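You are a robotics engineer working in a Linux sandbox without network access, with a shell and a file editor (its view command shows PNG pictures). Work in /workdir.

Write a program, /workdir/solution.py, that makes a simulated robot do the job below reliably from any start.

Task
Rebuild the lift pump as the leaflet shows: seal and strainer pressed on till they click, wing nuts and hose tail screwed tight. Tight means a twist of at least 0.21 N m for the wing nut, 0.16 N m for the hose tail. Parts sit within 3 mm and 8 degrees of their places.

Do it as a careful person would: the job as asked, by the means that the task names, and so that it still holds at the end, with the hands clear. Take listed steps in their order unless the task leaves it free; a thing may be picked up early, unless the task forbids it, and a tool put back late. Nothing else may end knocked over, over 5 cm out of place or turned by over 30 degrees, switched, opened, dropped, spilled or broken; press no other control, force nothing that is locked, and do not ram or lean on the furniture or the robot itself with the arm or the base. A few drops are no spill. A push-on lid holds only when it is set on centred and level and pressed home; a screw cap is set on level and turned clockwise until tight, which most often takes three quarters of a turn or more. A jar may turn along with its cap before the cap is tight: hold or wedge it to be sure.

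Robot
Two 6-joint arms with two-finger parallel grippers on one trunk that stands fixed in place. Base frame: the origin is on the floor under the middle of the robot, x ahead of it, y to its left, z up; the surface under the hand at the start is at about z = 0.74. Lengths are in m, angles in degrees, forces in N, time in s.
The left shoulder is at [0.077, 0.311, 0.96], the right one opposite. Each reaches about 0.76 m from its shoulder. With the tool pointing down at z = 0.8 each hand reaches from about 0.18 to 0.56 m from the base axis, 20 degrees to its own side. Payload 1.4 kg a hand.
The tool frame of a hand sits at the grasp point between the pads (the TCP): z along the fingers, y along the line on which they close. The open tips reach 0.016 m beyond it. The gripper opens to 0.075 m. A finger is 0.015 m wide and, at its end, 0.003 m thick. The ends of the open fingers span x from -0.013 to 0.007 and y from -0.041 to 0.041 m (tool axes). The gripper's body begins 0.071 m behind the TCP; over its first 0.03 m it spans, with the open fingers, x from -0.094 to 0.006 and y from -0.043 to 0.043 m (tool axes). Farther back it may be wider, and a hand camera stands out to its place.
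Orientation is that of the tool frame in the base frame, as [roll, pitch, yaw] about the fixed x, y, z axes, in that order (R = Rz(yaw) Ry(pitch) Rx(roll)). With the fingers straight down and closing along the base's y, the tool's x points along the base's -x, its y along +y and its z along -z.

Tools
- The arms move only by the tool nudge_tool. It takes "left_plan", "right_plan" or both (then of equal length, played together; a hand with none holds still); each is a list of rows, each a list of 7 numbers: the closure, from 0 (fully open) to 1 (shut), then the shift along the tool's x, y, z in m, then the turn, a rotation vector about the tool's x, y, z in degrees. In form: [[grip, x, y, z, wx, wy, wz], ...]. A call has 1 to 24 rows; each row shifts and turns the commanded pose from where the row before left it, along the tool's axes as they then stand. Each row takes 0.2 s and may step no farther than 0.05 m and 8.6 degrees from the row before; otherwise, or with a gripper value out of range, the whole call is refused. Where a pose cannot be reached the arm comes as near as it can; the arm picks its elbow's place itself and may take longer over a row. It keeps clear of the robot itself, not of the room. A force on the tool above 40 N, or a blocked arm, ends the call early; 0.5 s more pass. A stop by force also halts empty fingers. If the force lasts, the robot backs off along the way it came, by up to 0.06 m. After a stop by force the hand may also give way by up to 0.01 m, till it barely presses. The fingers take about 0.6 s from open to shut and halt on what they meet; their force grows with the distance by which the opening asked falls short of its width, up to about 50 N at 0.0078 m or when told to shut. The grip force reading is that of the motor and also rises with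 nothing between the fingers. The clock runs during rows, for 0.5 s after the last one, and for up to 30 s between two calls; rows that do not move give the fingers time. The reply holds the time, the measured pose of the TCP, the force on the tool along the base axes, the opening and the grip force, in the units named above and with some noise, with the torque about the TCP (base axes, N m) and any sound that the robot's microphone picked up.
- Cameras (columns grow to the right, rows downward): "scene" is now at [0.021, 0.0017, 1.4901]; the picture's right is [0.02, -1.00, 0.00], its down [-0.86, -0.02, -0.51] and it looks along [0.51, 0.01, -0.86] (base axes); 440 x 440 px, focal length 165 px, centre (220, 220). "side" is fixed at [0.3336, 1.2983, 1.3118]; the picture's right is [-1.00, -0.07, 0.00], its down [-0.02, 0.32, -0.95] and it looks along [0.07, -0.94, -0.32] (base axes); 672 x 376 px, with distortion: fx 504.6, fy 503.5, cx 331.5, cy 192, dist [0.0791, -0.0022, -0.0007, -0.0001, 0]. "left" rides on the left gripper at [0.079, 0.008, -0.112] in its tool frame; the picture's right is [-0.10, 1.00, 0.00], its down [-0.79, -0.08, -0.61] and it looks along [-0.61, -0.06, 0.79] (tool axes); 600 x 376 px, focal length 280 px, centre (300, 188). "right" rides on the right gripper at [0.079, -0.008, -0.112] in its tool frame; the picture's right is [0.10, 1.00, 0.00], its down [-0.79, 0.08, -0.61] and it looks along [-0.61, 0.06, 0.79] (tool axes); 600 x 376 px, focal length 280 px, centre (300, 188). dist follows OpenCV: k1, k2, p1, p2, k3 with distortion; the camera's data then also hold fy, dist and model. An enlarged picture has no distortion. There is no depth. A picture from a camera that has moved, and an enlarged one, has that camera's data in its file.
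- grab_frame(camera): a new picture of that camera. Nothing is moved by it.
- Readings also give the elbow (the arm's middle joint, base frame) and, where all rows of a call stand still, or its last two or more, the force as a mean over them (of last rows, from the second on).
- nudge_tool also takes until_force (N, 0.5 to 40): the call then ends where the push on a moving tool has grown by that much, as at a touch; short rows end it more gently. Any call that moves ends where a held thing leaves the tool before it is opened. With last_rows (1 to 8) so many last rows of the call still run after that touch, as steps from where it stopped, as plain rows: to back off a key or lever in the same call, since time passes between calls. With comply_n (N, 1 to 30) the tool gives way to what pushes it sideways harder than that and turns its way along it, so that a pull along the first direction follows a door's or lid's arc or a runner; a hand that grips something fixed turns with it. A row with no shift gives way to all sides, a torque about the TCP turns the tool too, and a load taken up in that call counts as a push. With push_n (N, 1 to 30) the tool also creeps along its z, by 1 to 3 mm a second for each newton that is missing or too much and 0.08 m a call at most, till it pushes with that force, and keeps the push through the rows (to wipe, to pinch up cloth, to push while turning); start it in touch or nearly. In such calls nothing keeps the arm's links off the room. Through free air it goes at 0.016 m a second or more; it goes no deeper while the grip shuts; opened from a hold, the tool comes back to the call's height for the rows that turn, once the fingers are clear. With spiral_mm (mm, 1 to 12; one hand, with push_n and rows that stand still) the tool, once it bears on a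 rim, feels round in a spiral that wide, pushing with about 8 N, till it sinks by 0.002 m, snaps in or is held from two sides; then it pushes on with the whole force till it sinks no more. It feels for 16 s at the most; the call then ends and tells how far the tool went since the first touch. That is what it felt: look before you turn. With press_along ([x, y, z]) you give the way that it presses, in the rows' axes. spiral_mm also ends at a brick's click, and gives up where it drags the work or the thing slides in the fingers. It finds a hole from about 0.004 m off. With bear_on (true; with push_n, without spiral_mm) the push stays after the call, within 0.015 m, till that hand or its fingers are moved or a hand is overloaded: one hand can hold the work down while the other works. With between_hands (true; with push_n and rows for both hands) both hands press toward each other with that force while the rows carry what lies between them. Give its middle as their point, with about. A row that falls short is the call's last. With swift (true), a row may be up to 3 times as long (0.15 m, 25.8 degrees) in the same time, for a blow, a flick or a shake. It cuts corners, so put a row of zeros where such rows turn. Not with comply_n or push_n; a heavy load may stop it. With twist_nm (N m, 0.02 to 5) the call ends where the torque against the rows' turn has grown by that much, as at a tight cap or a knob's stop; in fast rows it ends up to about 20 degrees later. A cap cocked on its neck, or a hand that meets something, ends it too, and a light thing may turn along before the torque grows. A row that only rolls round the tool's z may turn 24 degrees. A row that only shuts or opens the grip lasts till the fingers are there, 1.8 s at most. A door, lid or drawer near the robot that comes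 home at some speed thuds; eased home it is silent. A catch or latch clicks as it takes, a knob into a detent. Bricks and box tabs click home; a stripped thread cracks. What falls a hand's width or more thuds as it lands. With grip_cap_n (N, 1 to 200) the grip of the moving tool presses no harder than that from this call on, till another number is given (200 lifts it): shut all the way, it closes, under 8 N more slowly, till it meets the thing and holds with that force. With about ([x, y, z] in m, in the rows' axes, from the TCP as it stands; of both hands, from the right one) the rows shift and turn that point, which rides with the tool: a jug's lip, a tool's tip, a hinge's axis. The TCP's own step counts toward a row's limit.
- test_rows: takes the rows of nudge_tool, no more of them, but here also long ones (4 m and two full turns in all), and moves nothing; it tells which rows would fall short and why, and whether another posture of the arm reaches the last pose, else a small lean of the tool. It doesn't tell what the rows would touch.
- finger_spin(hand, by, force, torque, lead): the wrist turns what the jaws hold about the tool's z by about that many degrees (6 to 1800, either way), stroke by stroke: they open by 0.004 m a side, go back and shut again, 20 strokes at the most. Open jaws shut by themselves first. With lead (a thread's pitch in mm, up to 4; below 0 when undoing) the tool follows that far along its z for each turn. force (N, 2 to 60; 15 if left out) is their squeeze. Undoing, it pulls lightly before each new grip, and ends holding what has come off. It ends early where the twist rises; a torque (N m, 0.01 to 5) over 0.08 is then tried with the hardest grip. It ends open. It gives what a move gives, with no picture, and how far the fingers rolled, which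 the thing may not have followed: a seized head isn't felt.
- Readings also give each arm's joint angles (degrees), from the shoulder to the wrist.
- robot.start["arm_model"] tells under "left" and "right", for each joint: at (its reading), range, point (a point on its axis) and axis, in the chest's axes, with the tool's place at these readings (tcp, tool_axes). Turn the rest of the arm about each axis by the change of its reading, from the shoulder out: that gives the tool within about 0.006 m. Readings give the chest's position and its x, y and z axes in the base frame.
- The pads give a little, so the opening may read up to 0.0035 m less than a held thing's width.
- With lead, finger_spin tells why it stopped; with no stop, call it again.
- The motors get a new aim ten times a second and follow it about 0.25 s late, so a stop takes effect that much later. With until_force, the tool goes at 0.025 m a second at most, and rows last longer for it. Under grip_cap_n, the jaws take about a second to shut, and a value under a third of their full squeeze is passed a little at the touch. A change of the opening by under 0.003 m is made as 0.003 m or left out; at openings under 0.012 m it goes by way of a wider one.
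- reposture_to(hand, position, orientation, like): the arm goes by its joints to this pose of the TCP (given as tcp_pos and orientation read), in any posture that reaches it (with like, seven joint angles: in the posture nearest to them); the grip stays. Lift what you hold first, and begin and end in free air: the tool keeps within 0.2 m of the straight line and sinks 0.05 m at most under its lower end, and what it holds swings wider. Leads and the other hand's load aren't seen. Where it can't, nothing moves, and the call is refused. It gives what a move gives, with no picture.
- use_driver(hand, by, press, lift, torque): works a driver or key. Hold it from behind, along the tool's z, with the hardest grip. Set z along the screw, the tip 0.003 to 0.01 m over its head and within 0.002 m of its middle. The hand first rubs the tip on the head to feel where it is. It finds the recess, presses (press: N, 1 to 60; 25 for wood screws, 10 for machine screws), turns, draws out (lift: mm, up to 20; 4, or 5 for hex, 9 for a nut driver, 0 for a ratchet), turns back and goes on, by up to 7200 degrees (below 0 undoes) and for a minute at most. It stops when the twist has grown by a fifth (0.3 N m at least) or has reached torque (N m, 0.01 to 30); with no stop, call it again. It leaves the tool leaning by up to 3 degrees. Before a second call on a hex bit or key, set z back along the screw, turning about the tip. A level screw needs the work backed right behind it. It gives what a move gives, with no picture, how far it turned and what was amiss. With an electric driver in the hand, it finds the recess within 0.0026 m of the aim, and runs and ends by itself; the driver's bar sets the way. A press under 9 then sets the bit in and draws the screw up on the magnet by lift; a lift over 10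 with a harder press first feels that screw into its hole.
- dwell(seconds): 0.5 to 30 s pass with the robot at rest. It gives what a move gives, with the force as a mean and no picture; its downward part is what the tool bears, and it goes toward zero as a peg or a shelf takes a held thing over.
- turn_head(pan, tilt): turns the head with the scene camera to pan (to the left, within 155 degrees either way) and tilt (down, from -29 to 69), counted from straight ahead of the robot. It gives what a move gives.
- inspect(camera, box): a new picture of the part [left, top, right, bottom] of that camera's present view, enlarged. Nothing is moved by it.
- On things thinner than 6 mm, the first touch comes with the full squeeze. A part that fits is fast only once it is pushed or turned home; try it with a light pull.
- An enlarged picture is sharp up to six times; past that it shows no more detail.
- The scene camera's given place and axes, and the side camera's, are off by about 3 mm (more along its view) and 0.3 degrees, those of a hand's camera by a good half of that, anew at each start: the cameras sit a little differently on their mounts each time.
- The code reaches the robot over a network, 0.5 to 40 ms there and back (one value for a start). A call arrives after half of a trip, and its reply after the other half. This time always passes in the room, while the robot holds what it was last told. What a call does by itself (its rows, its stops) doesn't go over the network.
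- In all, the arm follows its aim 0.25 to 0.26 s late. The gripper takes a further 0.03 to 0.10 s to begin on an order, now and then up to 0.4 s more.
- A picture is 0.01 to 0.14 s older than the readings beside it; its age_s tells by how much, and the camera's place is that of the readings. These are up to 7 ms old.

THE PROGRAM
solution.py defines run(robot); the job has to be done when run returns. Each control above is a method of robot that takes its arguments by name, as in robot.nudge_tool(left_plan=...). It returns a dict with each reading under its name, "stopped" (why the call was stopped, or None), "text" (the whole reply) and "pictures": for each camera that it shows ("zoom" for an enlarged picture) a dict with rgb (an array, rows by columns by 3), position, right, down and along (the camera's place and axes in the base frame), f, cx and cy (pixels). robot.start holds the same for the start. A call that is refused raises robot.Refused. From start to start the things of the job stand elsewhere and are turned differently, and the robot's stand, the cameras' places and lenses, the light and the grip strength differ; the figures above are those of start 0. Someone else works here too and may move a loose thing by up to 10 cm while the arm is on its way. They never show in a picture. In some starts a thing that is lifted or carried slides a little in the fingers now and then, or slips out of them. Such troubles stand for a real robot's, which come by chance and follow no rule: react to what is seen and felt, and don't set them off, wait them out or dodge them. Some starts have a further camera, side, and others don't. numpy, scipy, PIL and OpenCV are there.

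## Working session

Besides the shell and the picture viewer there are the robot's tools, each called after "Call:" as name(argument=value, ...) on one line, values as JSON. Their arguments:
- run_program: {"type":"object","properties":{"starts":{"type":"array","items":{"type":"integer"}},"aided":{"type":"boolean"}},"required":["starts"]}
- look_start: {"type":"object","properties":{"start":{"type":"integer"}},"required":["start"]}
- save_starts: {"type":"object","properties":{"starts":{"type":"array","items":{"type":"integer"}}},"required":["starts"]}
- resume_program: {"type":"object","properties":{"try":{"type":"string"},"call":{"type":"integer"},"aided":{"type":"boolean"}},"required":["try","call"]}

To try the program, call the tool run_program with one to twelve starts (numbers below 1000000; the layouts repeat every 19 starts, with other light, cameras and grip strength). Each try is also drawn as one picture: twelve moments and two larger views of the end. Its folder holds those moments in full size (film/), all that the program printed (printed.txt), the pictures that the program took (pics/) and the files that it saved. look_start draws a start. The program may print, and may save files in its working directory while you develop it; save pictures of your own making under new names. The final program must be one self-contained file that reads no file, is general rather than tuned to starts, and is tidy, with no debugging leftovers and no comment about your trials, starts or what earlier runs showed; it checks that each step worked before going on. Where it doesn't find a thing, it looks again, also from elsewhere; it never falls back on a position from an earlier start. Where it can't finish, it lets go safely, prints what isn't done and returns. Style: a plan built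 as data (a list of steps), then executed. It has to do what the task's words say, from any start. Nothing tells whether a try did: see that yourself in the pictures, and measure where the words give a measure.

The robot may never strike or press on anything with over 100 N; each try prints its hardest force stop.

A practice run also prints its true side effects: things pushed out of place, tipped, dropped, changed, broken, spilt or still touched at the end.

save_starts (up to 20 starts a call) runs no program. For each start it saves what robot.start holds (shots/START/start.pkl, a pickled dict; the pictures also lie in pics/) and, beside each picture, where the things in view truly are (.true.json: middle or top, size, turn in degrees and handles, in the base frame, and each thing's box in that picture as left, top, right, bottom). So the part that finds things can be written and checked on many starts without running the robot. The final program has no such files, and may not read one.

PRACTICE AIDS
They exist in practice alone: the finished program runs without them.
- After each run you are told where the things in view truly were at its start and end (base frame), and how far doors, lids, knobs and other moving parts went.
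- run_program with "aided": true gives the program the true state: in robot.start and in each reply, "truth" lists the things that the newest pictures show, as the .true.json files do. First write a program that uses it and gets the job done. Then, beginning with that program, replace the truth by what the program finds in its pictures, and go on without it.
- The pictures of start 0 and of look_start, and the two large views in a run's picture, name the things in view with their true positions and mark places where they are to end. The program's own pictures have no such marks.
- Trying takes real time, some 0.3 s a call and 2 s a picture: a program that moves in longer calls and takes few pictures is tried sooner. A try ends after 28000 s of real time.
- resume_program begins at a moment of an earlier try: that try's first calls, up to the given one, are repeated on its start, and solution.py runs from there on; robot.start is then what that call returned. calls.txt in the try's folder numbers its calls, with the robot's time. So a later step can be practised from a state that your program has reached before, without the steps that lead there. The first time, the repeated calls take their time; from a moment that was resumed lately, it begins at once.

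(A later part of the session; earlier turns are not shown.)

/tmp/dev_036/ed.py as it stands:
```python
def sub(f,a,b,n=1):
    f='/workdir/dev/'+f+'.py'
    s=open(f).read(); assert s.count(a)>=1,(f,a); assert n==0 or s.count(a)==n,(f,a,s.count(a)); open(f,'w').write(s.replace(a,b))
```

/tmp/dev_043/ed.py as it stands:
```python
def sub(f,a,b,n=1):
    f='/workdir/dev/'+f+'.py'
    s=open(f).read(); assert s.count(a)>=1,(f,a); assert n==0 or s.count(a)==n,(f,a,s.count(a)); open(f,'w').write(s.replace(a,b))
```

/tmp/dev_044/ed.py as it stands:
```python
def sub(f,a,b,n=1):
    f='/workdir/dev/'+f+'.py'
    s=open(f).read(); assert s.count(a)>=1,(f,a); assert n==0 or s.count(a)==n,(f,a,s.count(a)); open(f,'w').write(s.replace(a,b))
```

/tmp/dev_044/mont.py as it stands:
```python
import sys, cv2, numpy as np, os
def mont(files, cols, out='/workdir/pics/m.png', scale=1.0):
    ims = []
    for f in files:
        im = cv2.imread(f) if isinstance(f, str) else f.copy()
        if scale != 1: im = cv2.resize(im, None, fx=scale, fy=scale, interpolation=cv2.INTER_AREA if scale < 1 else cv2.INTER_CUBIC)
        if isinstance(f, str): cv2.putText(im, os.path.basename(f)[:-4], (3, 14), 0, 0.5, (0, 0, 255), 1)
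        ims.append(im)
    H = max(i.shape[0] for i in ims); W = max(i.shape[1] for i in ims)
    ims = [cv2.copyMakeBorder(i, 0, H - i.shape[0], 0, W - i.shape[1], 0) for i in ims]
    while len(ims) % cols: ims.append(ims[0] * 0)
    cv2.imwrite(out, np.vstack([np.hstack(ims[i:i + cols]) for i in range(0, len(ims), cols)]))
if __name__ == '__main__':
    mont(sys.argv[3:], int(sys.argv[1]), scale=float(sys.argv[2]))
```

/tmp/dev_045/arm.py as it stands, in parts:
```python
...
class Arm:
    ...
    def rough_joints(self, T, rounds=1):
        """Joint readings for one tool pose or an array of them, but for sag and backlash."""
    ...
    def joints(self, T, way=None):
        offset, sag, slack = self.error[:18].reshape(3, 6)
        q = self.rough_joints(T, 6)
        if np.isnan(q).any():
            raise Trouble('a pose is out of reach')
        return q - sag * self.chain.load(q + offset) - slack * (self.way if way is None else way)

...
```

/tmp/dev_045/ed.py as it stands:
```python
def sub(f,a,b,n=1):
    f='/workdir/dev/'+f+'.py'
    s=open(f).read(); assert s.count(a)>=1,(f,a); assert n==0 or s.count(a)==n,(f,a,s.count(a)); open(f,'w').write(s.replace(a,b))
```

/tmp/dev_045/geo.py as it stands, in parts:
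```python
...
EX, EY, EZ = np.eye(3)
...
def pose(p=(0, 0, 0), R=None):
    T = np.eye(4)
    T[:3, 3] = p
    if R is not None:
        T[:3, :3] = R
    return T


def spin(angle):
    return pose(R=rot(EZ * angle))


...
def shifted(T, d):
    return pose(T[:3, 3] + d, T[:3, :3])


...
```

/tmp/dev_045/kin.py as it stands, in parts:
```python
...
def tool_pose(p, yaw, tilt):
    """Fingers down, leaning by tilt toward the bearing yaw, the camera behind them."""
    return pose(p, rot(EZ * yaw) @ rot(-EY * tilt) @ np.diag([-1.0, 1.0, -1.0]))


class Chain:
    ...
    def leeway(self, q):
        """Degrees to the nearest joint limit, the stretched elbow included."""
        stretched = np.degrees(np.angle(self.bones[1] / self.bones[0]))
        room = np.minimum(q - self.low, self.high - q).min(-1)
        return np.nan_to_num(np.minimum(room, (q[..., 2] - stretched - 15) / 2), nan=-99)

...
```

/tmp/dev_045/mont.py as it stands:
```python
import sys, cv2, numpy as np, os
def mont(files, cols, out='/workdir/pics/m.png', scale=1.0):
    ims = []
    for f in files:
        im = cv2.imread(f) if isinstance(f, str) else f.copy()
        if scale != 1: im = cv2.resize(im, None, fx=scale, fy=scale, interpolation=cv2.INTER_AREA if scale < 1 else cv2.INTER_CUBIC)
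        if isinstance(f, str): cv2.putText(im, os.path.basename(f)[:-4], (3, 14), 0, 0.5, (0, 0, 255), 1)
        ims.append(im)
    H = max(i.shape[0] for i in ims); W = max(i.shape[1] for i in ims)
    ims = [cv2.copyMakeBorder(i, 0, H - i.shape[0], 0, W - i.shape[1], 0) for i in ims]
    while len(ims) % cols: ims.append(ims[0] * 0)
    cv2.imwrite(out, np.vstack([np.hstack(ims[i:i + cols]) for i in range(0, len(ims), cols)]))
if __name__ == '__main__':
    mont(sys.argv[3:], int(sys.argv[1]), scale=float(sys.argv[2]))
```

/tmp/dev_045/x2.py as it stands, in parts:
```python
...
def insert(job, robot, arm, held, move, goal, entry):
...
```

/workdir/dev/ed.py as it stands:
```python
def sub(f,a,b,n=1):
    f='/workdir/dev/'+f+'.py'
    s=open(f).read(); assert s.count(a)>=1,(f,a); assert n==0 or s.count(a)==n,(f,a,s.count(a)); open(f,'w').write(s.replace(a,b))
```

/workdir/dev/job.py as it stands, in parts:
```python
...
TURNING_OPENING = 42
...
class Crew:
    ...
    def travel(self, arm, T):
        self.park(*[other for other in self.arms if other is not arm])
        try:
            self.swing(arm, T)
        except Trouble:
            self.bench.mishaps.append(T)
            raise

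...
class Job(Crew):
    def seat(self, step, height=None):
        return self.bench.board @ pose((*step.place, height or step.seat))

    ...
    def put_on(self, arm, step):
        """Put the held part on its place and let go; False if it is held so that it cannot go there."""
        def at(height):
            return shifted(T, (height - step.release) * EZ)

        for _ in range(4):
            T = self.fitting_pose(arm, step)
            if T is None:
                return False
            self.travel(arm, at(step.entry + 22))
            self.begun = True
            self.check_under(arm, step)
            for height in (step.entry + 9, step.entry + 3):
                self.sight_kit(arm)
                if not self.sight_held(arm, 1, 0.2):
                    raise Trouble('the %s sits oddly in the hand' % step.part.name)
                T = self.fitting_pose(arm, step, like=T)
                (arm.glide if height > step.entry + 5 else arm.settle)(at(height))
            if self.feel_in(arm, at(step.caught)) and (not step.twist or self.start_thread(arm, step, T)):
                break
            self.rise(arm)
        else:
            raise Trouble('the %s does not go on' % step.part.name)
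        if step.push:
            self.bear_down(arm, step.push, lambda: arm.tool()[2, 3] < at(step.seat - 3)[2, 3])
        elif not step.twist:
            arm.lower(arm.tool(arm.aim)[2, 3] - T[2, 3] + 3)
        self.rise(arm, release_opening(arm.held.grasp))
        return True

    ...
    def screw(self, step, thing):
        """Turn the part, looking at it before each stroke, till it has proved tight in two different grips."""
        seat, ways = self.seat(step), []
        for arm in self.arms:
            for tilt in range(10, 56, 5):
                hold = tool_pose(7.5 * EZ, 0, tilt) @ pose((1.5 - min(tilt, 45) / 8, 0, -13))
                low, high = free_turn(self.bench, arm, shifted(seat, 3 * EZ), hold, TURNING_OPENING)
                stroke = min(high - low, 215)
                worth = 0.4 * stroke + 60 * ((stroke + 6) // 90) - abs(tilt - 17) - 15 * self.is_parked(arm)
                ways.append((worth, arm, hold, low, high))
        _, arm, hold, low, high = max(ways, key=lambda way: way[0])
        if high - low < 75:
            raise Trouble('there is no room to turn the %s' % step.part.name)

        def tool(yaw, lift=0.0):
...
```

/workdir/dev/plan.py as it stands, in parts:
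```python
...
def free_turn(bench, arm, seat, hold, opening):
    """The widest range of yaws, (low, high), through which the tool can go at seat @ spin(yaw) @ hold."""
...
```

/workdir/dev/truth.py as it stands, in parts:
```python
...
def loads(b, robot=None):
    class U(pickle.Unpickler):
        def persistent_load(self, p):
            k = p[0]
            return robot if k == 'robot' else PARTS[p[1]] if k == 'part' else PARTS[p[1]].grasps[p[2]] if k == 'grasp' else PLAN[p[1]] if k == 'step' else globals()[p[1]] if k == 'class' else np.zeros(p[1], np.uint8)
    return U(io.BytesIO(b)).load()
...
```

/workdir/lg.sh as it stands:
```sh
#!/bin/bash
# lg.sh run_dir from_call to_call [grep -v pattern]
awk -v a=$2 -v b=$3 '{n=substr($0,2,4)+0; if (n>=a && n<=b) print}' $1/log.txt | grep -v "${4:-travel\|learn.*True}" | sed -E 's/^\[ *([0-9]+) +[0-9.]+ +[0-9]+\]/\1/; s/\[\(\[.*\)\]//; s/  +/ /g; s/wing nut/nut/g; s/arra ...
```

```bash
cd /workdir && sed -n '724,731p;750,757p' runs/044_start104/calls.txt | cut -c1-260; W=200 ./lg.sh runs/044_start106 700 735 | head -40;  W=200 ./lg.sh runs/044_start104 640 714 | grep -v "lag\|learn" | head -40; W=200 ./lg.sh runs/044_start104 757 800 | grep -v "learn" | head -40
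```

```text
724 1025.3 s nudge_tool
725 1031.3 s nudge_tool
726 1032.0 s nudge_tool
727 1032.8 s nudge_tool
728 1033.5 s nudge_tool
729 1034.2 s nudge_tool
730 1034.9 s nudge_tool
731 1035.8 s nudge_tool
750 1070.3 s nudge_tool
751 1075.9 s nudge_tool
752 1076.6 s nudge_tool
753 1077.3 s nudge_tool
754 1078.1 s nudge_tool
755 1078.8 s nudge_tool
756 1079.6 s nudge_tool
757 1080.5 s nudge_tool
703 on seat nut True 0.42 [ -0.04 0.13 3.48 0.04 -1.21 116.68] 6.9] yaw 79 tilt 15 side 0 [] o120
707 on seat nut True 0.45 [ 0.05 0.12 3.27 0.89 -0.15 117.23] 6.6] yaw 79 tilt 15 side 0 [] o121
711 on seat nut True 0.42 [ -0.03 0.15 2.42 0.07 -1.21 118.27] .2] yaw 79 tilt 15 side -0 [] o122
713 <nudge_tool {'twist_nm': 0.15, 'swift': True}> stopped in row 18 (left hand): the torque grew by the amount asked; the commanded pose is now the measured one
713 !! run Stopped stopped in row 18 (left hand): the torque grew by the amount asked; the commanded pose is now the measured one 
714 lag 1.28 twist 0.20 open 28.3 wring 0.05
715 lag 1.98 twist 0.28 open 28.3 wring 0.18
716 lag 2.97 twist 0.41 open 28.3 wring 0.35
717 lag 0.34 twist 0.05 open 28.3 wring -0.12
718 <nudge_tool {}> stopped in row 1 (left hand): the force on the tool passed its limit at 40 N (the readings are from after the stop); the commanded pose is now the measured one
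718 !! run Stopped stopped in row 1 (left hand): the force on the tool passed its limit at 40 N (the readings are from after the stop); the commanded pose is now the measured one 
718 RECOVER
723 STEP 6 nut again 1
727 on seat nut True 0.36 [ 0.07 -0.05 1.15 0.4 0.36 141.66] 8] yaw -36 tilt 20 side -0 [] o123
727 SCREW
732 on seat nut True 0.58 [ -0.35 0.11 1.94 0.19 -0.24 141.55] 4.6] yaw 79 tilt 15 side 0 [] o124
734 <nudge_tool {'twist_nm': 0.15, 'swift': True}> stopped in row 20 (left hand): the torque grew by the amount asked; the commanded pose is now the measured one
734 !! run Stopped stopped in row 20 (left hand): the torque grew by the amount asked; the commanded pose is now the measured one 
735 lag 1.43 twist 0.09 open 28.3 wring 0.08
640 grip left 0.0 -> 28.5
642 held True nut 0.36 [ 0.39 -0.22 0.7 -1.21 -0.89 -3.39] open 28.5 world nut mid [404.3 -45.5 798.8] tilt 0 yaw 179 [] o124
642 PUT ON
646 held True nut 0.42 [ 0.08 -0.06 -0.07 1.28 -0.22 1.92] open 28.5 world nut mid [454.8 45.4 870.1] tilt 1 yaw -21 [] o125
649 held True nut 0.40 [ 0.02 -0.01 -0.07 0.32 -0.08 0.36] open 28.5 world nut mid [454.6 45.8 858.5] tilt 0 yaw -22 [] o126
650 try [ 0.21 0.19 0.32 -0.28 0.14 0.51] trim [ 0.01 0.09 -0.24 -0.04 -0.09 -0.05]
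651 try [ 0.09 -0. 0.15 -0.03 0.27 0.13] trim [ 0.03 -0. -0.12 0.01 -0.08 0.08]
652 try [ 0.2 0.12 0.2 -0.11 0.05 0.34] trim [-0.03 -0.23 -0.11 -0.11 0.01 -0.04]
653 try [ 0.35 0.04 0.65 -0.18 0.47 0.3 ] trim [-0. -0.22 -0.08 -0.1 -0.06 0.03]
654 try [ 0.26 -0.03 -0.01 0.1 0.05 0.28] trim [ 0.14 -0.27 0.25 -0.05 0.16 0.07]
654 settle [-1.51 0.16 -2.79 -0.07 0.47 0.04] tries 5
656 feel_in True [-1.12 1.21 -0.3 ] calls 2 F [-5.2, 4.2, 0.6]
657 thread z 836.0 F [-5.5, 2.4, 1.5]
658 thread z 837.7 F [-9.5, 4.4, -6.0]
659 thread z 837.0 F [-2.6, 1.8, -0.3]
659 started True p [452.5 41.5 855.3] yaw 67 tilt 19 side 1 -> p [457.9 45.2 854.8] yaw -148 tilt 19 side 1 z 83.0
663 on seat nut True 0.41 [ 0.03 -0.15 6.62 -0.01 -0.33 121.37] 6] yaw -148 tilt 17 side 4 [] o128
663 SCREW
669 on seat nut True 0.48 [ -0.15 0.14 6.28 0.97 0.07 119.71] 6.7] yaw 72 tilt 15 side 0 [] o129
673 on seat nut True 0.45 [ -0.36 0.28 5.33 0.63 -0.48 109.88] .7] yaw 72 tilt 15 side -0 [] o130
677 on seat nut True 0.46 [ 0.01 0.14 5.11 0.74 -0.42 110.37] .4] yaw 72 tilt 15 side -0 [] o131
681 on seat nut True 0.48 [ -0.11 0.1 4.43 0.83 -0.42 110.49] .9] yaw 72 tilt 15 side -0 [] o132
685 on seat nut True 0.47 [ 0.1 0.16 4.46 0.93 -0.22 115.95] .9] yaw 72 tilt 15 side -0 [] o133
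689 on seat nut True 0.44 [ 0.11 0.15 3.94 0.71 -0.44 110.24] . ] yaw 72 tilt 15 side -0 [] o134
693 on seat nut True 0.48 [ -0.29 0.1 3.17 0.97 0.1 115.46] .6] yaw 72 tilt 15 side -0 [] o135
697 on seat nut True 0.47 [ 0.19 0.1 2.94 0.94 0.07 115.92] 5.2] yaw 72 tilt 15 side 0 [] o136
699 <nudge_tool {'twist_nm': 0.15, 'swift': True}> stopped in row 17 (left hand): the torque grew by the amount asked; the commanded pose is now the measured one
699 !! run Stopped stopped in row 17 (left hand): the torque grew by the amount asked; the commanded pose is now the measured one 
706 tighten 0.4343021584365466
709 on seat nut True 0.58 [ 0.07 0.22 2.41 0.51 0.03 134.49] .3] yaw 72 tilt 15 side -0 [] o137
761 STEP 6 nut again 3
765 on seat nut True 0.34 [ 0. -0.08 0.45 0.03 -0.55 140.17] .7] yaw -32 tilt 20 side 0 [] o142
765 SCREW
770 on seat nut True 0.53 [ -0.23 0.25 1.01 0.34 -0.3 139.48] 1.5] yaw 72 tilt 15 side 0 [] o143
772 <nudge_tool {'twist_nm': 0.15, 'swift': True}> stopped in row 2 (left hand): the torque grew by the amount asked; the commanded pose is now the measured one
772 !! run Stopped stopped in row 2 (left hand): the torque grew by the amount asked; the commanded pose is now the measured one 
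773 lag 2.41 twist 0.18 open 28.5 wring 0.26
774 lag 3.49 twist 0.29 open 28.5 wring 0.37
775 lag 0.23 twist -0.16 open 28.5 wring -0.14
776 lag 0.15 twist -0.03 open 42.5 wring -0.15
777 tighten 0.37
780 on seat nut True 0.59 [ -0.12 0.21 0.94 0.54 -0.17 135.08] .2] yaw 72 tilt 15 side -0 [] o144
782 lag 1.73 twist 0.18 open 12.7 wring 0.13
783 lag 1.39 twist 0.28 open 12.7 wring 0.07
784 lag 1.10 twist 0.14 open 12.6 wring 0.02
785 lag 0.80 twist 0.11 open 12.3 wring -0.04
786 lag 0.30 twist 0.05 open 12.1 wring -0.13
787 lag 1.08 twist 0.15 open 12.1 wring 0.02
788 lag 2.27 twist 0.29 open 12.0 wring 0.23
789 lag 2.82 twist 0.38 open 12.0 wring 0.33
790 lag 0.29 twist 0.07 open 12.0 wring -0.13
791 lag 0.28 twist 0.01 open 42.0 wring -0.13
791 tighten 0.3287117380163426
794 on seat nut True 0.32 [ -0.31 -0.07 0.82 0.09 -0.95 131.53] ] yaw -69 tilt 15 side -1 [] o145
794 STEP 7 strainer again 0
794 LOCATE strainer
798 sight True strainer mid [ 456.9 -291.5 750.8] tilt 1 yaw 9 moved [ 0.34 0.25 -0.15 -0.02 -0.88 4.07] ['0.48/0.84/1.32', '0.24/0.73/0.69'] [] o146
798 choose ('right', 'p [ 451.6 -298.6 760.1] yaw 54 tilt 30 side -1', 'w 34/50', ([-3. , 0. , 12.5]), 'direct', '', 'c4 0.3s')
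```

```bash
cd /workdir && python3 - <<'E'
import sys; sys.path.insert(0,'dev')
from ed import *
sub('job', "hold = tool_pose(7.5 * EZ, 0, tilt)", "hold = tool_pose(9 * EZ, 0, tilt)")
sub('job', "free_turn(self.bench, arm, shifted(seat, 3 * EZ), hold, TURNING_OPENING)", "free_turn(self.bench, arm, shifted(seat, 1.5 * EZ), hold, TURNING_OPENING)")
E
W=330 ./lg.sh runs/044_start97 405 450 | grep -v "learn" | head -40; for d in runs/044_*; do echo $d $(grep -o "tighten [0-9.]\{1,4\}" $d/log.txt | awk '{printf "%s ", $2}'); done
```

```text
405 thread z 839.2 F [0.8, -0.6, -0.5]
405 started True p [522.9 -14.3 856.4] yaw 18 tilt 39 side 1 -> p [532.2 0.6 858. ] yaw -89 tilt 40 side 2 z 85.2
409 on seat nut True 0.38 [-0.02 0.03 6.65 -0.03 0.32 0.36] .5] yaw -89 tilt 40 side 2 [] o082
409 SCREW
414 on seat nut True 0.34 [-0.01 0.22 6.93 -0.59 -1.42 -2.7 ] 8.5] yaw 22 tilt 40 side 0 [] o083
418 on seat nut True 0.30 [ 0.1 -0.08 6.11 0.21 -1.11 80.64] .9] yaw 21 tilt 40 side -0 [] o084
422 on seat nut True 0.28 [ 0.04 -0.18 5.64 -0.05 1.14 168.31] .9] yaw 22 tilt 40 side -0 [] o085
424 <nudge_tool {'swift': True}> left hand out of reach, approached as far as the arm can: row 1 (row 1: the arm can't take that pose from this posture; short by 0.0 m and 3.0 degrees)
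424 !! run Stopped the arm fell short 
424 RECOVER
429 STEP 5 nut again 2
433 on seat nut True 0.44 [ 0.23 -0.43 5.69 0.19 -0.44 78.39] 4. ] yaw 31 tilt 30 side 0 [] o086
433 SCREW
438 on seat nut True 0.41 [ 0.07 -0.01 5.82 -0.43 -1.16 78.71] 8. ] yaw 87 tilt 35 side 0 [] o088
440 <nudge_tool {'swift': True}> right hand out of reach, approached as far as the arm can: row 1 (row 1: the arm can't take that pose from this posture; short by 0.0 m and 3.0 degrees)
440 !! run Stopped the arm fell short 
440 RECOVER
445 STEP 5 nut again 3
449 on seat nut True 0.48 [ 0.18 -0.31 5.56 -0.55 -0.51 147.81] 4.9] yaw 31 tilt 30 side 0 [] o089
449 SCREW
runs/044_start100 0 0 0 0 0.41 0.35 0 0 0 0 0.38 0.36 0.10 0 0 0 0.38 0.39 0 0.31 0.47
runs/044_start102 0 0 0 0.36 0.30 0 0 0 0.39 0.33 0 0 0 0.35 0.35 0 0.31 0.40
runs/044_start104 0 0 0 0 0 0 0 0 0 0.18 0.45 0.43 0 0 0 0 0 0 0 0 0.30 0.38 0.43 0 0 0.37 0.32 0 0 0.30 0.43
runs/044_start105 0 0 0 0 0.25 0.47 0.34 0 0 0 0 0 0 0 0.27 0.31 0 0 0 0.43 0.33 0 0 0.31 0.40
runs/044_start106 0 0.03 0.10 0.45 0.34 0 0.07 0 0.20 0 0 0 0.23 0 0.46 0.16 0.34 0.10 0.42 0.39 0 0.31 0.48
runs/044_start110 0 0.05 0 0.34 0 0 0.44 0 0.10 0 0.18 0.38 0.26 0 0 0 0 0 0 0 0.29 0.01 0.38 0.35
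runs/044_start111 0 0 0 0 0.38 0.27 0 0 0 0.38 0.07 0.43 0.35
runs/044_start112 0 0 0.12 0.27 0.28 0 0 0 0.37 0.11 0.39 0.31 0 0 0 0.34 0.27 0 0.29 0.41
runs/044_start113 0 0 0.16 0.35 0.30 0 0.10 0 0.35 0.31 0 0 0.34 0.38 0 0.43 0.33
runs/044_start95 0 0 0.05 0 0 0 0.08 0.26 0.28 0 0.14 0 0.15 0 0.28 0 0 0.26 0.23 0.11 0.37 0.24 0.26 0.1 0 0.13 0.23 0.50 0.43 0 0 0 0.48 0.43
runs/044_start97 0 0 0.31 0.30 0 0 0 0 0 0 0 0 0 0.34 0.12 0.47 0.27 0 0 0.03 0 0 0.35 0.35 0 0 0 0.31 0.31
runs/044_start99 0 0 0.36 0.32 0 0.13 0 0 0 0 0 0 0.37 0.34 0 0 0 0.34 0.28 0 0.31 0.54
```

```bash
cd /workdir && W=250 ./lg.sh runs/044_start105 755 800 | grep -v "learn\|try \[" | head -40;  W=250 ./lg.sh runs/044_start113 770 815 | grep -v "learn\|try \[" | head -40
```

```text
755 feel_in True [ 0.66 0.08 -3.55] calls 1 F [0.3, -0.2, 0.8]
760 on seat poppet True 0.60 [-0.01 0.05 0.61 -0.2 -0.34 -0. ] 4] yaw -32 tilt 20 side -0 [] o141
760 STEP 9 hose tail again 0
760 LOCATE hose tail
764 sight True hose tail mid [379.3 309.1 757.8] tilt 0 yaw 6 moved [-0.16 -0.13 -0.03 0.22 0.09 1.61] ['0.40/0.85/0.79', '0.14/0.61/0.62'] [] o142
764 choose ('left', 'p [374.1 308.6 771.5] yaw 6 tilt 20 side 0', 'w 16/32', ([-3.5, 0. , 6. ]), 'direct', '', 'c0 0.4s')
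767 sight True hose tail mid [379.9 309.1 757.9] tilt 0 yaw -2 moved [ 0.64 -0.03 0.1 -0.02 -0.36 -7.9 ] ['0.27/0.75/0.68'] o143
767 choose ('left', 'p [374.6 307.9 771.5] yaw 13 tilt 20 side 0', 'w 16/32', ([-3.5, 0. , 6. ]), 'direct', '', 'c1 0.1s')
767 TAKE hose tail mid [379.9 309.1 757.9] tilt 0 yaw -2
770 sight True hose tail mid [379.6 309.5 757.8] tilt 0 yaw -7 moved [-0.2 0.4 -0.07 -0.02 -0.07 -5.05] ['0.39/0.72/0.77'] o144
771 grip left 0.0 -> 14.0
773 held True hose tail 0.41 [-0.28 -0.09 -0.47 0.14 -0.14 0.09] open 14.0 world hose tail mid [377.9 308.6 796.3] tilt 0 yaw 13 [] o145
773 PUT ON
774 CHECK
776 on seat poppet True 0.31 [ 0.14 -0.09 8.18 -0.73 0.16 0.09] 8.9] yaw 51 tilt 20 side 1 [] o146
776 !! check_under Trouble the poppet is not home 
776 RECOVER
777 SET DOWN
785 set down hose tail mid [410. 120. 771.8] tilt 0 yaw -13
786 STEP 8 poppet again 0
790 on seat poppet True 0.50 [ 0. 0.09 0.87 -0.23 -0.38 0.01] 5] yaw -34 tilt 20 side -0 [] o147
790 STEP 9 hose tail again 0
790 LOCATE hose tail
794 sight True hose tail mid [407.7 120.9 771.8] tilt 0 yaw -17 moved [-2.35 0.88 0.01 0.01 0.06 -3.82] ['0.30/0.58/0.54', '0.16/0.40/0.29'] [] o148
794 choose ('left', 'p [403.2 123.7 785.5] yaw -32 tilt 20 side -0', 'w 16/32', ([-3.5, 0. , 6. ]), 'direct', '', 'c0 0.1s')
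797 sight True hose tail mid [408.1 122.3 771.9] tilt 0 yaw -11 moved [ 0.47 1.34 0.15 -0.18 -0.07 6.13] ['0.27/0.78/0.74'] o149
797 choose ('left', 'p [403.3 124.6 785.6] yaw -26 tilt 20 side -0', 'w 16/32', ([-3.5, 0. , 6. ]), 'direct', '', 'c1 0.1s')
797 TAKE hose tail mid [408.1 122.3 771.9] tilt 0 yaw -11
800 sight True hose tail mid [407.7 122.5 771.8] tilt 0 yaw -18 moved [-0.43 0.32 -0.15 0.13 -0.11 -6.67] ['0.35/0.80/0.81'] o150
774 set down hose tail mid [ 370. -140. 771.8] tilt 0 yaw -47
774 LOCATE hose tail
779 sight True hose tail mid [ 384. -148. 771.9] tilt 0 yaw 7 moved [13.93 -8.02 0.12 0.04 0.32 53.53] ['0.38/0.86/0.81', '0.15/0.49/0.49'] [] o141
779 choose ('right', 'p [ 379.1 -149.9 785.6] yaw 22 tilt 20 side 0', 'w 16/32', ([-3.5, 0. , 6. ]), 'direct', '', 'c1 0.1s')
782 sight True hose tail mid [ 383.7 -147.3 772. ] tilt 0 yaw 14 moved [-0.3 0.72 0.12 0.2 -0.16 7.06] ['0.31/0.80/0.80'] o142
782 choose ('right', 'p [ 379. -149.9 785.7] yaw 29 tilt 20 side 0', 'w 16/32', ([-3.5, 0. , 6. ]), 'direct', '', 'c2 0.1s')
782 TAKE hose tail mid [ 383.7 -147.3 772. ] tilt 0 yaw 14
785 sight True hose tail mid [ 383.7 -147.7 771.7] tilt 0 yaw 20 moved [ 0.08 -0.39 -0.24 -0.01 -0.31 6.71] ['0.34/0.77/0.79'] o143
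787 grip right 0.0 -> 14.3
789 held True hose tail 0.40 [-2.01 0.27 -1.08 -0.15 -0.92 0.2 ] open 14.3 world hose tail mid [ 379.9 -149.2 810.3] tilt 0 yaw 29 [] o144
789 PUT ON
790 CHECK
792 on seat poppet False 0.29 [-2.12 2.75 8.18 6.38 7.23 -0.08] .6] yaw 140 tilt 19 side 0 [] o145
792 !! check_under Trouble the poppet is not home 
792 RECOVER
793 SET DOWN
800 set down hose tail mid [410. 80. 771.8] tilt 0 yaw 43
801 STEP 8 poppet again 0
804 on seat poppet True 0.56 [ 0.03 0.16 -0.03 -0.33 -0.26 0.23] .8] yaw -39 tilt 20 side 0 [] o146
804 STEP 9 hose tail again 0
804 LOCATE hose tail
808 sight True hose tail mid [407.8 79.3 771.8] tilt 0 yaw 1 moved [ -2.26 -0.7 0.03 -0.07 0.16 -42.35] ['0.40/0.85/0.82', '0.12/0.49/0.45'] [] o147
808 choose ('left', 'p [404. 83. 785.5] yaw -44 tilt 20 side -0', 'w 16/32', ([-3.5, 0. , 6. ]), 'direct', '', 'c1 0.2s')
811 sight False hose tail mid [407.8 79.3 771.8] tilt 0 yaw 1 moved [0. 0. 0. 0. 0. 0.] ['0.16/0.82/0.68'] o148
812 sight True hose tail mid [407.5 78.3 771.9] tilt 0 yaw -7 moved [-0.16 -1.01 0.13 0.1 -0.27 -7.49] ['0.36/0.82/0.86', '0.11/0.38/0.30'] [] o149
812 choose ('left', 'p [403.5 81.2 788.9] yaw -37 tilt 20 side 0', 'w 16/32', ([-2, 0, 9]), 'direct', '', 'c1 0.1s')
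812 TAKE hose tail mid [407.5 78.3 771.9] tilt 0 yaw -7
815 sight True hose tail mid [407.8 79.3 772.1] tilt 0 yaw -1 moved [ 0.27 0.92 0.16 -0.31 0.06 6.25] ['0.33/0.76/0.77'] o150
```

```bash
cd /workdir && cat > t89.py <<'E'
import sys,re; sys.path.insert(0,'/workdir/dev')
from off import *
job=loads(open('runs/044_start97/ck_5_2.pkl','rb').read())['job']; b=job.bench
step=job.todo[0]; seat=job.seat(step)
for arm,tilt in ((job.arms[0],40),(job.arms[1],35)):
    hold = tool_pose(7.5 * EZ, 0, tilt) @ pose((1.5 - min(tilt, 45) / 8, 0, -13))
    low,high=free_turn(b,arm,shifted(seat,3*EZ),hold,42)
    print(low,high)
    for y in (high,low+20,low+10,low):
        T=shifted(seat,5.7*EZ)@spin(y)@hold; q=arm.joints(T); print(y,arm.rough_joints(T),q,arm.chain.leeway(q))
    print(arm.chain.__dict__.get('low'),arm.chain.__dict__.get('high'))
E
OMP_NUM_THREADS=1 python3 t89.py; cat dev/kin.py; python3 dev/mont.py 2 0.8 runs/044_start105/o146_seat.jpg runs/044_start113/o145_seat.jpg
```

```text
-87.90184206996882 22.09815793003117
22.09815793003117 [-41.02  55.78  54.47  46.27  55.87 -55.25] [-40.88  55.21  54.42  46.14  55.58 -55.27] 12.821382949889689
-67.90184206996882 [-28.55  45.97  74.19  24.24 114.79  33.33] [-28.41  45.43  74.14  24.02 114.91  33.31] 22.68251770980754
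-77.90184206996882 [-27.43  49.61  66.92  32.76 120.45  44.12] [-27.29  49.06  66.87  32.58 120.62  44.1 ] 19.044924295091633
-87.90184206996882 [-26.57  54.85  56.54  44.11 125.05  55.78] [-26.43  54.28  56.49  43.97 125.26  55.76] 13.858527345899446
[-148.  -88.    2.  -88.    2. -118.] [173. 118. 175.  88. 178. 118.]
-23.227006815890167 86.77299318410984
86.77299318410984 [ 26.58  53.19  57.7   44.57  59.14 -57.73] [ 26.22  53.13  56.09  45.16  58.73 -57.93] 13.657744496252047
-3.2270068158901672 [ 37.36  45.62  72.28  29.07 110.77  32.46] [ 37.19  45.01  71.79  28.98 110.97  32.47] 21.508989617438832
-13.227006815890167 [ 38.24  48.95  65.75  36.73 115.47  43.21] [ 38.07  48.33  65.26  36.66 115.72  43.22] 18.244415616498113
-23.227006815890167 [ 38.32  54.59  54.79  47.17 119.05  53.89] [ 37.99  54.14  53.89  47.26 119.3   53.72] 12.558041929293804
[-148.  -88.    2.  -88.    2. -118.] [173. 118. 175.  88. 178. 118.]


# ---------------------------------------------------------------- arm kinematics

JOINTS = [0, 1, 3, 4, 5, 6]


def camera_pose(shot):
    axes = np.stack([shot['right'], shot['down'], shot['along']], 1)
    return pose(np.array(shot['position']) * 1000, Rotation.from_matrix(axes).as_matrix())


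def read_pose(reply, hand):
    R = Rotation.from_euler('xyz', reply[hand + '_orientation'], degrees=True).as_matrix()
    return pose(np.array(reply[hand + '_tcp_pos']) * 1000, R)


def tool_pose(p, yaw, tilt):
    """Fingers down, leaning by tilt toward the bearing yaw, the camera behind them."""
    return pose(p, rot(EZ * yaw) @ rot(-EY * tilt) @ np.diag([-1.0, 1.0, -1.0]))


class Chain:
    """Kinematics of an arm: a turret, three joints in its plane (as complex numbers), wrist yaw and roll."""

    def __init__(self, start, hand):
        model = start['arm_model'][hand]
        home = np.array(model['at'])[JOINTS]
        points, axes = np.array(model['point'])[JOINTS] * 1000, np.array(model['axis'])[JOINTS]
        self.low, self.high = np.array(model['range'])[JOINTS].T
        self.base = pose(np.array(start['chest position']) * 1000, np.array(start['chest axes']).T) @ pose(points[0])
        wrist = points[5] + axes[5] * ((points[4] - points[5]) @ axes[5])
        x, _, z = apply(spin(-home[0] * axes[0, 2]), np.array([*points[1:4], wrist]) - points[0]).T
        self.shoulder = x[0] + 1j * z[0]
        self.bones = np.diff(x + 1j * z) * np.exp(1j * np.radians(np.cumsum(home[1:4])))
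        self.wrist = np.array(model['tool_axes']) @ (wrist - np.array(model['tcp']) * 1000)

    def knuckles(self, q):
        bones = self.bones * np.exp(-1j * np.radians(np.cumsum(q[1:4])))
        return self.shoulder + np.r_[0, np.cumsum(bones)]

    def forward(self, q):
        wrist = self.knuckles(q)[3]
        R = rot(EY * sum(q[1:4])) @ rot(EX * (q[4] - 90)) @ rot(EZ * q[5])
        return self.base @ spin(q[0]) @ pose((wrist.real, 0, wrist.imag), R) @ pose(-self.wrist)

    def inverse(self, T):
        """Joint angles for one pose or an array of poses; NaN where out of reach."""
        T = inv(self.base) @ T @ pose(self.wrist)
        turret = np.arctan2(T[..., 1, 3], T[..., 0, 3])
        c, s = np.cos(turret)[..., None], np.sin(turret)[..., None]
        X, Y, Z = c * T[..., 0, :] + s * T[..., 1, :], c * T[..., 1, :] - s * T[..., 0, :], T[..., 2, :]
        pitch = np.arctan2(X[..., 2], Z[..., 2]) % (2 * np.pi)
        span = X[..., 3] + 1j * Z[..., 3] - self.shoulder - self.bones[2] * np.exp(-1j * pitch)
        a, b = self.bones[:2]
        with np.errstate(invalid='ignore'):
            upper = np.angle(span) + np.arccos((abs(span) ** 2 + abs(a) ** 2 - abs(b) ** 2) / (2 * abs(span) * abs(a)))
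            fore = np.angle(span - abs(a) * np.exp(1j * upper))
            first, second = np.angle(a) - upper, np.angle(b) - fore
            return np.degrees(np.stack([turret, first, second - first, pitch - second,
                                        np.arccos(Y[..., 2]), np.arctan2(Y[..., 0], Y[..., 1])], -1))

    def leeway(self, q):
        """Degrees to the nearest joint limit, the stretched elbow included."""
        stretched = np.degrees(np.angle(self.bones[1] / self.bones[0]))
        room = np.minimum(q - self.low, self.high - q).min(-1)
        return np.nan_to_num(np.minimum(room, (q[..., 2] - stretched - 15) / 2), nan=-99)

    def load(self, q):
        """Rough torques of gravity about the joints, in N m."""
        T = inv(self.base @ spin(q[0])) @ self.forward(q)
        r = self.knuckles(q).real
        hand = apply(T, (-35, 0, -100))
        masses, reach = np.array([1.5, 1.0, 0.85, 0.75]), np.r_[(r[:-1] + r[1:]) / 2, hand[0]]
        torque = 0.75 * np.cross(hand - (r[3], 0, hand[2]), -EZ)
        return 0.00981 * np.r_[0, [masses[i:] @ (reach[i:] - r[i]) for i in range(3)],
                               torque @ rot(EY * sum(q[1:4]))[:, 0], torque @ T[:3, 2]]
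```

View /workdir/pics/m.png

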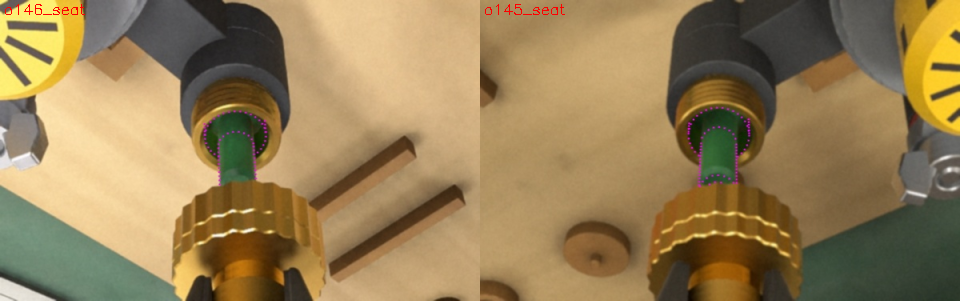

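```bash
cd /workdir && python3 - <<'E'
import sys; sys.path.insert(0,'dev')
from ed import *
sub('job', "self.travel(arm, at(step.entry + 22))", "self.travel(arm, at(step.entry + (38 if step.over else 22)))")
E
grep -h "out of reach" runs/03[1-9]*/log.txt runs/04*/log.txt | sed 's/.*> //' | cut -c1-220 | sort | uniq -c | sort -rn | head -20; grep -l "can't take" runs/0[2-4]*/log.txt; W=200 ./lg.sh runs/044_start97 449 470 | grep -v "learn" | head
```

```text
      2 right hand out of reach, approached as far as the arm can: row 1 (row 1: the arm can't take that pose from this posture; short by 0.0 m and 3.0 degrees)
      1 right hand out of reach, approached as far as the arm can: row 3 (row 3: the arm would meet the robot's body; short by 0.003 m and 5.0 degrees)
      1 right hand out of reach, approached as far as the arm can: row 3 (row 3: the arm would meet the robot's body; short by 0.003 m and 4.0 degrees)
      1 right hand out of reach, approached as far as the arm can: row 3 (row 3: the arm would meet the robot's body; short by 0.002 m and 4.0 degrees)
      1 right hand out of reach, approached as far as the arm can: row 22 (row 22: the arm would meet the robot's body; short by 0.004 m and 0.0 degrees)
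      1 right hand out of reach, approached as far as the arm can: row 22 (row 22: the arm would meet the robot's body; short by 0.003 m and 1.0 degrees)
      1 right hand out of reach, approached as far as the arm can: row 2 (row 2: joint 6 at its end (1 is at the shoulder); short by 0.007 m and 6.0 degrees)
      1 right hand out of reach, approached as far as the arm can: row 19 (row 19: the arm would meet the robot's body; short by 0.003 m and 1.0 degrees)
      1 right hand out of reach, approached as far as the arm can: row 14 (row 14: the arm would meet the robot's body; short by 0.011 m and 2.0 degrees)
      1 right hand out of reach, approached as far as the arm can: row 14 (row 14: the arm would meet the robot's body; short by 0.006 m and 1.0 degrees)
      1 right hand out of reach, approached as far as the arm can: row 1 (row 1: the arm would meet the robot's body; short by 0.016 m and 1.0 degrees)
      1 right hand out of reach, approached as far as the arm can: row 1 (row 1: the arm would meet the robot's body; short by 0.005 m and 0.0 degrees)
      1 right hand out of reach, approached as far as the arm can: row 1 (row 1: the arm can't take that pose from this posture; short by 0.0 m and 4.0 degrees)
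      1 left hand out of reach, approached as far as the arm can: row 5 (row 5: the arm would meet the robot's body; short by 0.026 m and 6.0 degrees)
      1 left hand out of reach, approached as far as the arm can: row 5 (row 5: joint 4 at its end (1 is at the shoulder); short by 0.01 m and 0.0 degrees)
      1 left hand out of reach, approached as far as the arm can: row 4 (row 4: the arm would meet the robot's body; short by 0.031 m and 5.0 degrees)
      1 left hand out of reach, approached as far as the arm can: row 2 (row 2: the arm would meet the robot's body; short by 0.02 m and 4.0 degrees)
      1 left hand out of reach, approached as far as the arm can: row 12 (row 12: the arm would meet the robot's body; short by 0.01 m and 3.0 degrees)
      1 left hand out of reach, approached as far as the arm can: row 11 (row 11: the arm would meet the robot's body; short by 0.022 m and 1.0 degrees)
      1 left hand out of reach, approached as far as the arm can: row 1 (row 1: the arm can't take that pose from this posture; short by 0.0 m and 4.0 degrees)
runs/029_start52/log.txt
runs/036_start40/log.txt
runs/036_start47/log.txt
runs/044_start97/log.txt
449 on seat nut True 0.48 [ 0.18 -0.31 5.56 -0.55 -0.51 147.81] 4.9] yaw 31 tilt 30 side 0 [] o089
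449 SCREW
454 on seat nut True 0.35 [ 0.02 -0.13 4.83 1.25 -0.49 149.15] 7. ] yaw 87 tilt 35 side 0 [] o091
458 on seat nut True 0.41 [-0.18 0.04 5.53 0.03 -0.66 54.82] 8.9] yaw 87 tilt 35 side 0 [] o093
462 on seat nut True 0.39 [ -0.26 0.01 5.93 0.45 -1.17 143.64] 9.7] yaw 87 tilt 35 side 0 [] o095
466 on seat nut True 0.35 [ 0.04 0.13 4.61 -0.62 -0.17 55.42] 0.8] yaw 87 tilt 35 side 0 [] o097
470 on seat nut True 0.40 [ 0.07 0.01 4.41 0.14 0.55 144.34] 7.6] yaw 87 tilt 35 side 0 [] o099
```

```bash
cd /workdir && for r in 029_start52 036_start40 036_start47; do echo == $r; grep -B5 -A3 "can't take" runs/$r/log.txt | grep -v learn | cut -c1-230; done
```

```text
== 029_start52
[ 348  467.1  964]    held True wing nut 0.41 [-0.12  0.03  0.21 -0.68 -0.22 -1.33] open 28.4 world wing nut mid [534.6  -8.5 855. ] tilt 0 yaw -15  o069_heldwingnut
[ 351  471.9  973]    settle [-0.25 -0.13 -1.42  0.02  0.32  0.17] tries 3
[ 352  473.1  977]    feel_in True [-0.14  0.42 -0.26] calls 1 F [3.3, 0.4, 2.4]
[ 353  475.5  986]    started p [534.5 -12.  857.2] yaw 78 tilt 29 side 0 -> p [529.4  -4.4 857.3] yaw -18 tilt 30 side 0 z 83.6
[ 354  476.8  989]         <nudge_tool {}> right hand out of reach, approached as far as the arm can: row 1 (row 1: the arm can't take that pose from this posture; short by 0.0 m and 3.0 degrees)
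[ 354  476.8  989]     !! run Stopped the arm fell short
[ 354  476.8  989]  RECOVER
[ 357  479.7  991]   SET DOWN
== 036_start40
[ 367  501.0 1189]    travel right p [533.5 -13.1 886.9] yaw 92 tilt 35 side 0
[ 371  506.6 1195]    on seat wing nut True 0.30 [-0.06  0.07  5.87 -0.05 -0.49 72.07] 7.5] yaw 92 tilt 35 side 1 [] o077_seat
[ 375  513.7 1210]    on seat wing nut True 0.28 [ -0.46  -0.01   7.56  -0.83  -0.43 138.21] 9.6] yaw 92 tilt 35 side 1 [] o079_seat
[ 377  518.6 1224]          <nudge_tool {'swift': True}> right hand out of reach, approached as far as the arm can: row 1 (row 1: the arm can't take that pose from this posture; short by 0.0 m and 3.0 degrees)
[ 377  518.6 1224]      !! run Stopped the arm fell short 
[ 377  518.6 1224]  RECOVER
[ 382  525.8 1229]  STEP 5 wing nut again 1
--
[ 424  591.6 1355]    on seat wing nut True 0.34 [  0.05  -0.01   4.79  -0.13   1.01 137.28] 8.9] yaw 92 tilt 35 side 0 [] o095_seat
[ 428  598.4 1372]    on seat wing nut True 0.32 [ 0.42  0.05  4.11  0.16  0.29 49.65] 0.1] yaw 92 tilt 35 side 0 [] o097_seat
[ 432  605.4 1390]    on seat wing nut True 0.30 [ -0.43  -0.     5.94  -1.09  -1.34 138.43] 8.3] yaw 92 tilt 35 side 1 [] o099_seat
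[ 434  610.8 1406]          <nudge_tool {'swift': True}> right hand out of reach, approached as far as the arm can: row 1 (row 1: the arm can't take that pose from this posture; short by 0.0 m and 4.0 degrees)
[ 434  610.8 1406]      !! run Stopped the arm fell short 
[ 434  610.8 1406]  RECOVER
[ 439  618.2 1411]  STEP 5 wing nut again 3
== 036_start47
[ 413  550.1 1442]           try [ 0.18  0.71 -2.17  1.02  0.13  0.07] trim [ 0.08 -0.47 -1.2  -0.52 -0.1  -0.13]
[ 414  551.7 1445]           try [ 0.3   0.31 -1.32  0.43  0.1  -0.12] trim [ 0.06 -0.7  -1.2  -0.8  -0.09 -0.14]
[ 414  551.7 1445]     settle [-2.48  0.69 -2.43  0.41  0.57 -0.28] tries 5
[ 416  555.7 1461]    feel_in True [-0.16  1.59 -0.45] calls 2 F [-7.6, 5.8, -1.1]
[ 417  558.5 1473]    started p [525.   34.9 854.4] yaw 31 tilt 29 side -0 -> p [535.5  47.5 853.8] yaw -94 tilt 30 side 1 z 83.1
[ 418  559.8 1478]           <nudge_tool {}> left hand out of reach, approached as far as the arm can: row 1 (row 1: the arm can't take that pose from this posture; short by 0.0 m and 4.0 degrees)
[ 418  559.8 1478]       !! run Stopped the arm fell short 
[ 418  559.8 1478]  RECOVER
[ 423  567.6 1484]  STEP 5 wing nut again 1
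```

```bash
cd /workdir && cat > t90.py <<'E'
import sys,re; sys.path.insert(0,'/workdir/dev')
import off
from off import *
for ck in ('044_start110/ck_5_0','044_start97/ck_5_2'):
  job=loads(open('runs/%s.pkl'%ck,'rb').read())['job']; b=job.bench
  step=job.todo[0]; seat=job.seat(step)
  for lim in (54,57,60,63):
    off.TURNING_ELBOW=lim
    print(ck,lim,[[int(np.ptp(free_turn(b,arm,shifted(seat,1.5*EZ),tool_pose(9 * EZ, 0, tilt) @ pose((1.5 - min(tilt, 45) / 8, 0, -13)),42))) for tilt in range(20,56,5)] for arm in job.arms])
E
OMP_NUM_THREADS=1 python3 t90.py; grep -n TURNING_ELBOW dev/*.py
```

```text
044_start110/ck_5_0 54 [[0, 0, 0, 40, 70, 89, 99, 45], [0, 0, 0, 0, 0, 10, 50, 70]]
044_start110/ck_5_0 57 [[0, 0, 0, 20, 60, 79, 99, 40], [0, 0, 0, 0, 0, 0, 50, 70]]
044_start110/ck_5_0 60 [[0, 0, 0, 0, 60, 79, 89, 40], [0, 0, 0, 0, 0, 0, 40, 60]]
044_start110/ck_5_0 63 [[0, 0, 0, 0, 50, 70, 89, 40], [0, 0, 0, 0, 0, 0, 30, 60]]
044_start97/ck_5_2 54 [[0, 0, 70, 95, 110, 115, 120, 54], [0, 55, 90, 110, 120, 125, 130, 90]]
044_start97/ck_5_2 57 [[0, 0, 60, 90, 100, 110, 120, 54], [0, 40, 85, 105, 115, 120, 125, 90]]
044_start97/ck_5_2 60 [[0, 0, 50, 80, 100, 110, 115, 49], [0, 20, 80, 100, 110, 120, 125, 90]]
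044_start97/ck_5_2 63 [[0, 0, 30, 75, 90, 105, 110, 49], [0, 0, 70, 95, 105, 115, 120, 90]]
dev/plan.py:7:TURNING_ELBOW = 54.0
dev/plan.py:267:        put[np.array([arm.rough_joints(ends)[..., 2] for arm in arms]) < TURNING_ELBOW] = np.inf
dev/plan.py:347:    free = (np.minimum(arm.chain.leeway(q), arm.chain.leeway(above)) > 4) & (q[:, 2] > TURNING_ELBOW)
```

```bash
cd /workdir && sed -i 's/^TURNING_ELBOW = 54.0/TURNING_ELBOW = 59.0/' dev/plan.py && n=$(grep "stays in doubt" runs/044_start100/log.txt | head -1 | sed 's/^\[ *\([0-9]*\).*/\1/'); W=220 ./lg.sh runs/044_start100 $((n-22)) $((n+14)) | head -40; echo; W=220 ./lg.sh runs/044_start111 207 240 | head -40
```

```text
359 STEP 5 nut again 1
359 LOCATE nut
364 sight True nut mid [ 238. -118.7 747.4] tilt 88 yaw -135 moved [-0.3 0.73 0.02 -1.76 4.8 -0.19] ['0.47/0.77/0.72', '0.47/0.79/0.77'] [] o069
364 choose ('right', 'p [ 234.3 -114.5 760.1] yaw -45 tilt -2 side -2', 'w 29/45', ([-3. , 0. , 12.5]), 'detour', '', 'c35 0.9s')
367 sight True nut mid [ 239.1 -118.9 746.9] tilt 90 yaw -136 moved [ 0.93 -0.29 -0.23 -5.45 2.85 -1.11] ['0.35/0.73/0.62'] o070
367 choose ('left', 'p [ 234.9 -112.5 757.3] yaw -46 tilt -0 side -7', 'w 29/39', ([-4.5, 0. , 10.5]), 'detour', '', 'c38 1.6s')
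371 sight True nut mid [ 238.9 -120.4 745.5] tilt 96 yaw -136 moved [ -0.32 -1.54 -0.31 1.3 -10.85 0.11] ['0.30/0.75/0.59'] o071
371 choose ('right', 'p [ 235.1 -116.8 757.8] yaw -46 tilt -4 side 1', 'w 29/45', ([-3. , 0. , 12.5]), 'detour', '', 'c37 0.4s')
375 sight True nut mid [ 239.7 -119. 746.1] tilt 91 yaw -135 moved [ 1.02 1.43 -0.24 4.34 3.34 1.08] ['0.34/0.76/0.67'] o072
375 choose ('left', 'p [ 234.1 -113.8 756.5] yaw -45 tilt 1 side 2', 'w 29/45', ([-4.5, 0. , 10.5]), 'detour', '', 'c34 0.3s')
379 sight True nut mid [ 238.4 -120.1 746.2] tilt 89 yaw -137 moved [-1.4 -1.2 -0.12 2.05 -0.37 -1.03] ['0.36/0.73/0.66'] o073
379 choose ('right', 'p [ 232.8 -115.1 756.8] yaw -47 tilt -1 side 4', 'w 29/45', ([-4.5, 0. , 10.5]), 'detour', '', 'c35 0.4s')
379 !! carry_out Trouble the place of the nut stays in doubt 
379 RECOVER
382 STEP 5 nut again 2
382 LOCATE nut
387 sight True nut mid [ 238.2 -119. 747.1] tilt 90 yaw -136 moved [-0.18 1.15 0.95 -4.51 4.17 0.46] ['0.43/0.79/0.74', '0.46/0.79/0.76'] [] o074
387 choose ('left', 'p [ 234.4 -114.3 759.6] yaw -46 tilt -0 side -3', 'w 29/45', ([-3. , 0. , 12.5]), 'detour', '', 'c34 0.3s')
391 sight True nut mid [ 239. -119.9 747. ] tilt 90 yaw -136 moved [ 0.82 -0.79 -0.11 2.25 -1.99 0.38] ['0.40/0.74/0.73'] o075
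391 choose ('left', 'p [ 233.7 -114.5 757.6] yaw -46 tilt -0 side 0', 'w 29/45', ([-4.5, 0. , 10.5]), 'detour', '', 'c34 0.7s')
391 TAKE nut mid [ 239. -119.9 747. ] tilt 90 yaw -136

207 STEP 4 nut again 1
207 LOCATE nut
212 sight True nut mid [241.9 -64.1 761.2] tilt 90 yaw -76 moved [ -2.07 1.85 -1.2 -24.96 9.69 -2.89] ['0.24/0.65/0.37', '0.52/0.65/0.72'] [] o042
212 choose ('right', 'p [232.8 -66. 770.9] yaw 14 tilt 10 side -2', 'w 29/45', ([-4.5, 0. , 10.5]), 'detour', '', 'c37 0.3s')
215 sight True nut mid [242.4 -63.4 760.7] tilt 90 yaw -77 moved [ 0.51 0.69 -0.49 0.1 -0.48 -0.2 ] ['0.43/0.46/0.55'] o043
215 choose ('right', 'p [233.2 -65.2 770.2] yaw 13 tilt 10 side -2', 'w 29/45', ([-4.5, 0. , 10.5]), 'detour', '', 'c37 0.5s')
215 TAKE nut mid [242.4 -63.4 760.7] tilt 90 yaw -77
218 sight False nut mid [242.4 -63.4 760.7] tilt 90 yaw -77 moved [0. 0. 0. 0. 0. 0.] ['0.00/0.00/-1.00'] o044
221 grip right 0.0 -> 28.5
223 held True nut 0.41 [-2.48 -1.01 1.2 2.14 0.01 5.15] open 28.5 world nut mid [242.6 -60.7 795.6] tilt 90 yaw -82 [] o045
223 SET DOWN
228 <nudge_tool {}> stopped in row 2 (right hand): the force on the tool passed its limit at 40 N (the readings are from after the stop); the commanded pose is now the measured one
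228 !! run Stopped stopped in row 2 (right hand): the force on the tool passed its limit at 40 N (the readings are from after the stop); the commanded pose is now the measured one 
228 RECOVER
231 SET DOWN
239 set down nut mid [330. -80. 761.] tilt 90 yaw -22
240 STEP 4 nut again 2
240 LOCATE nut
```

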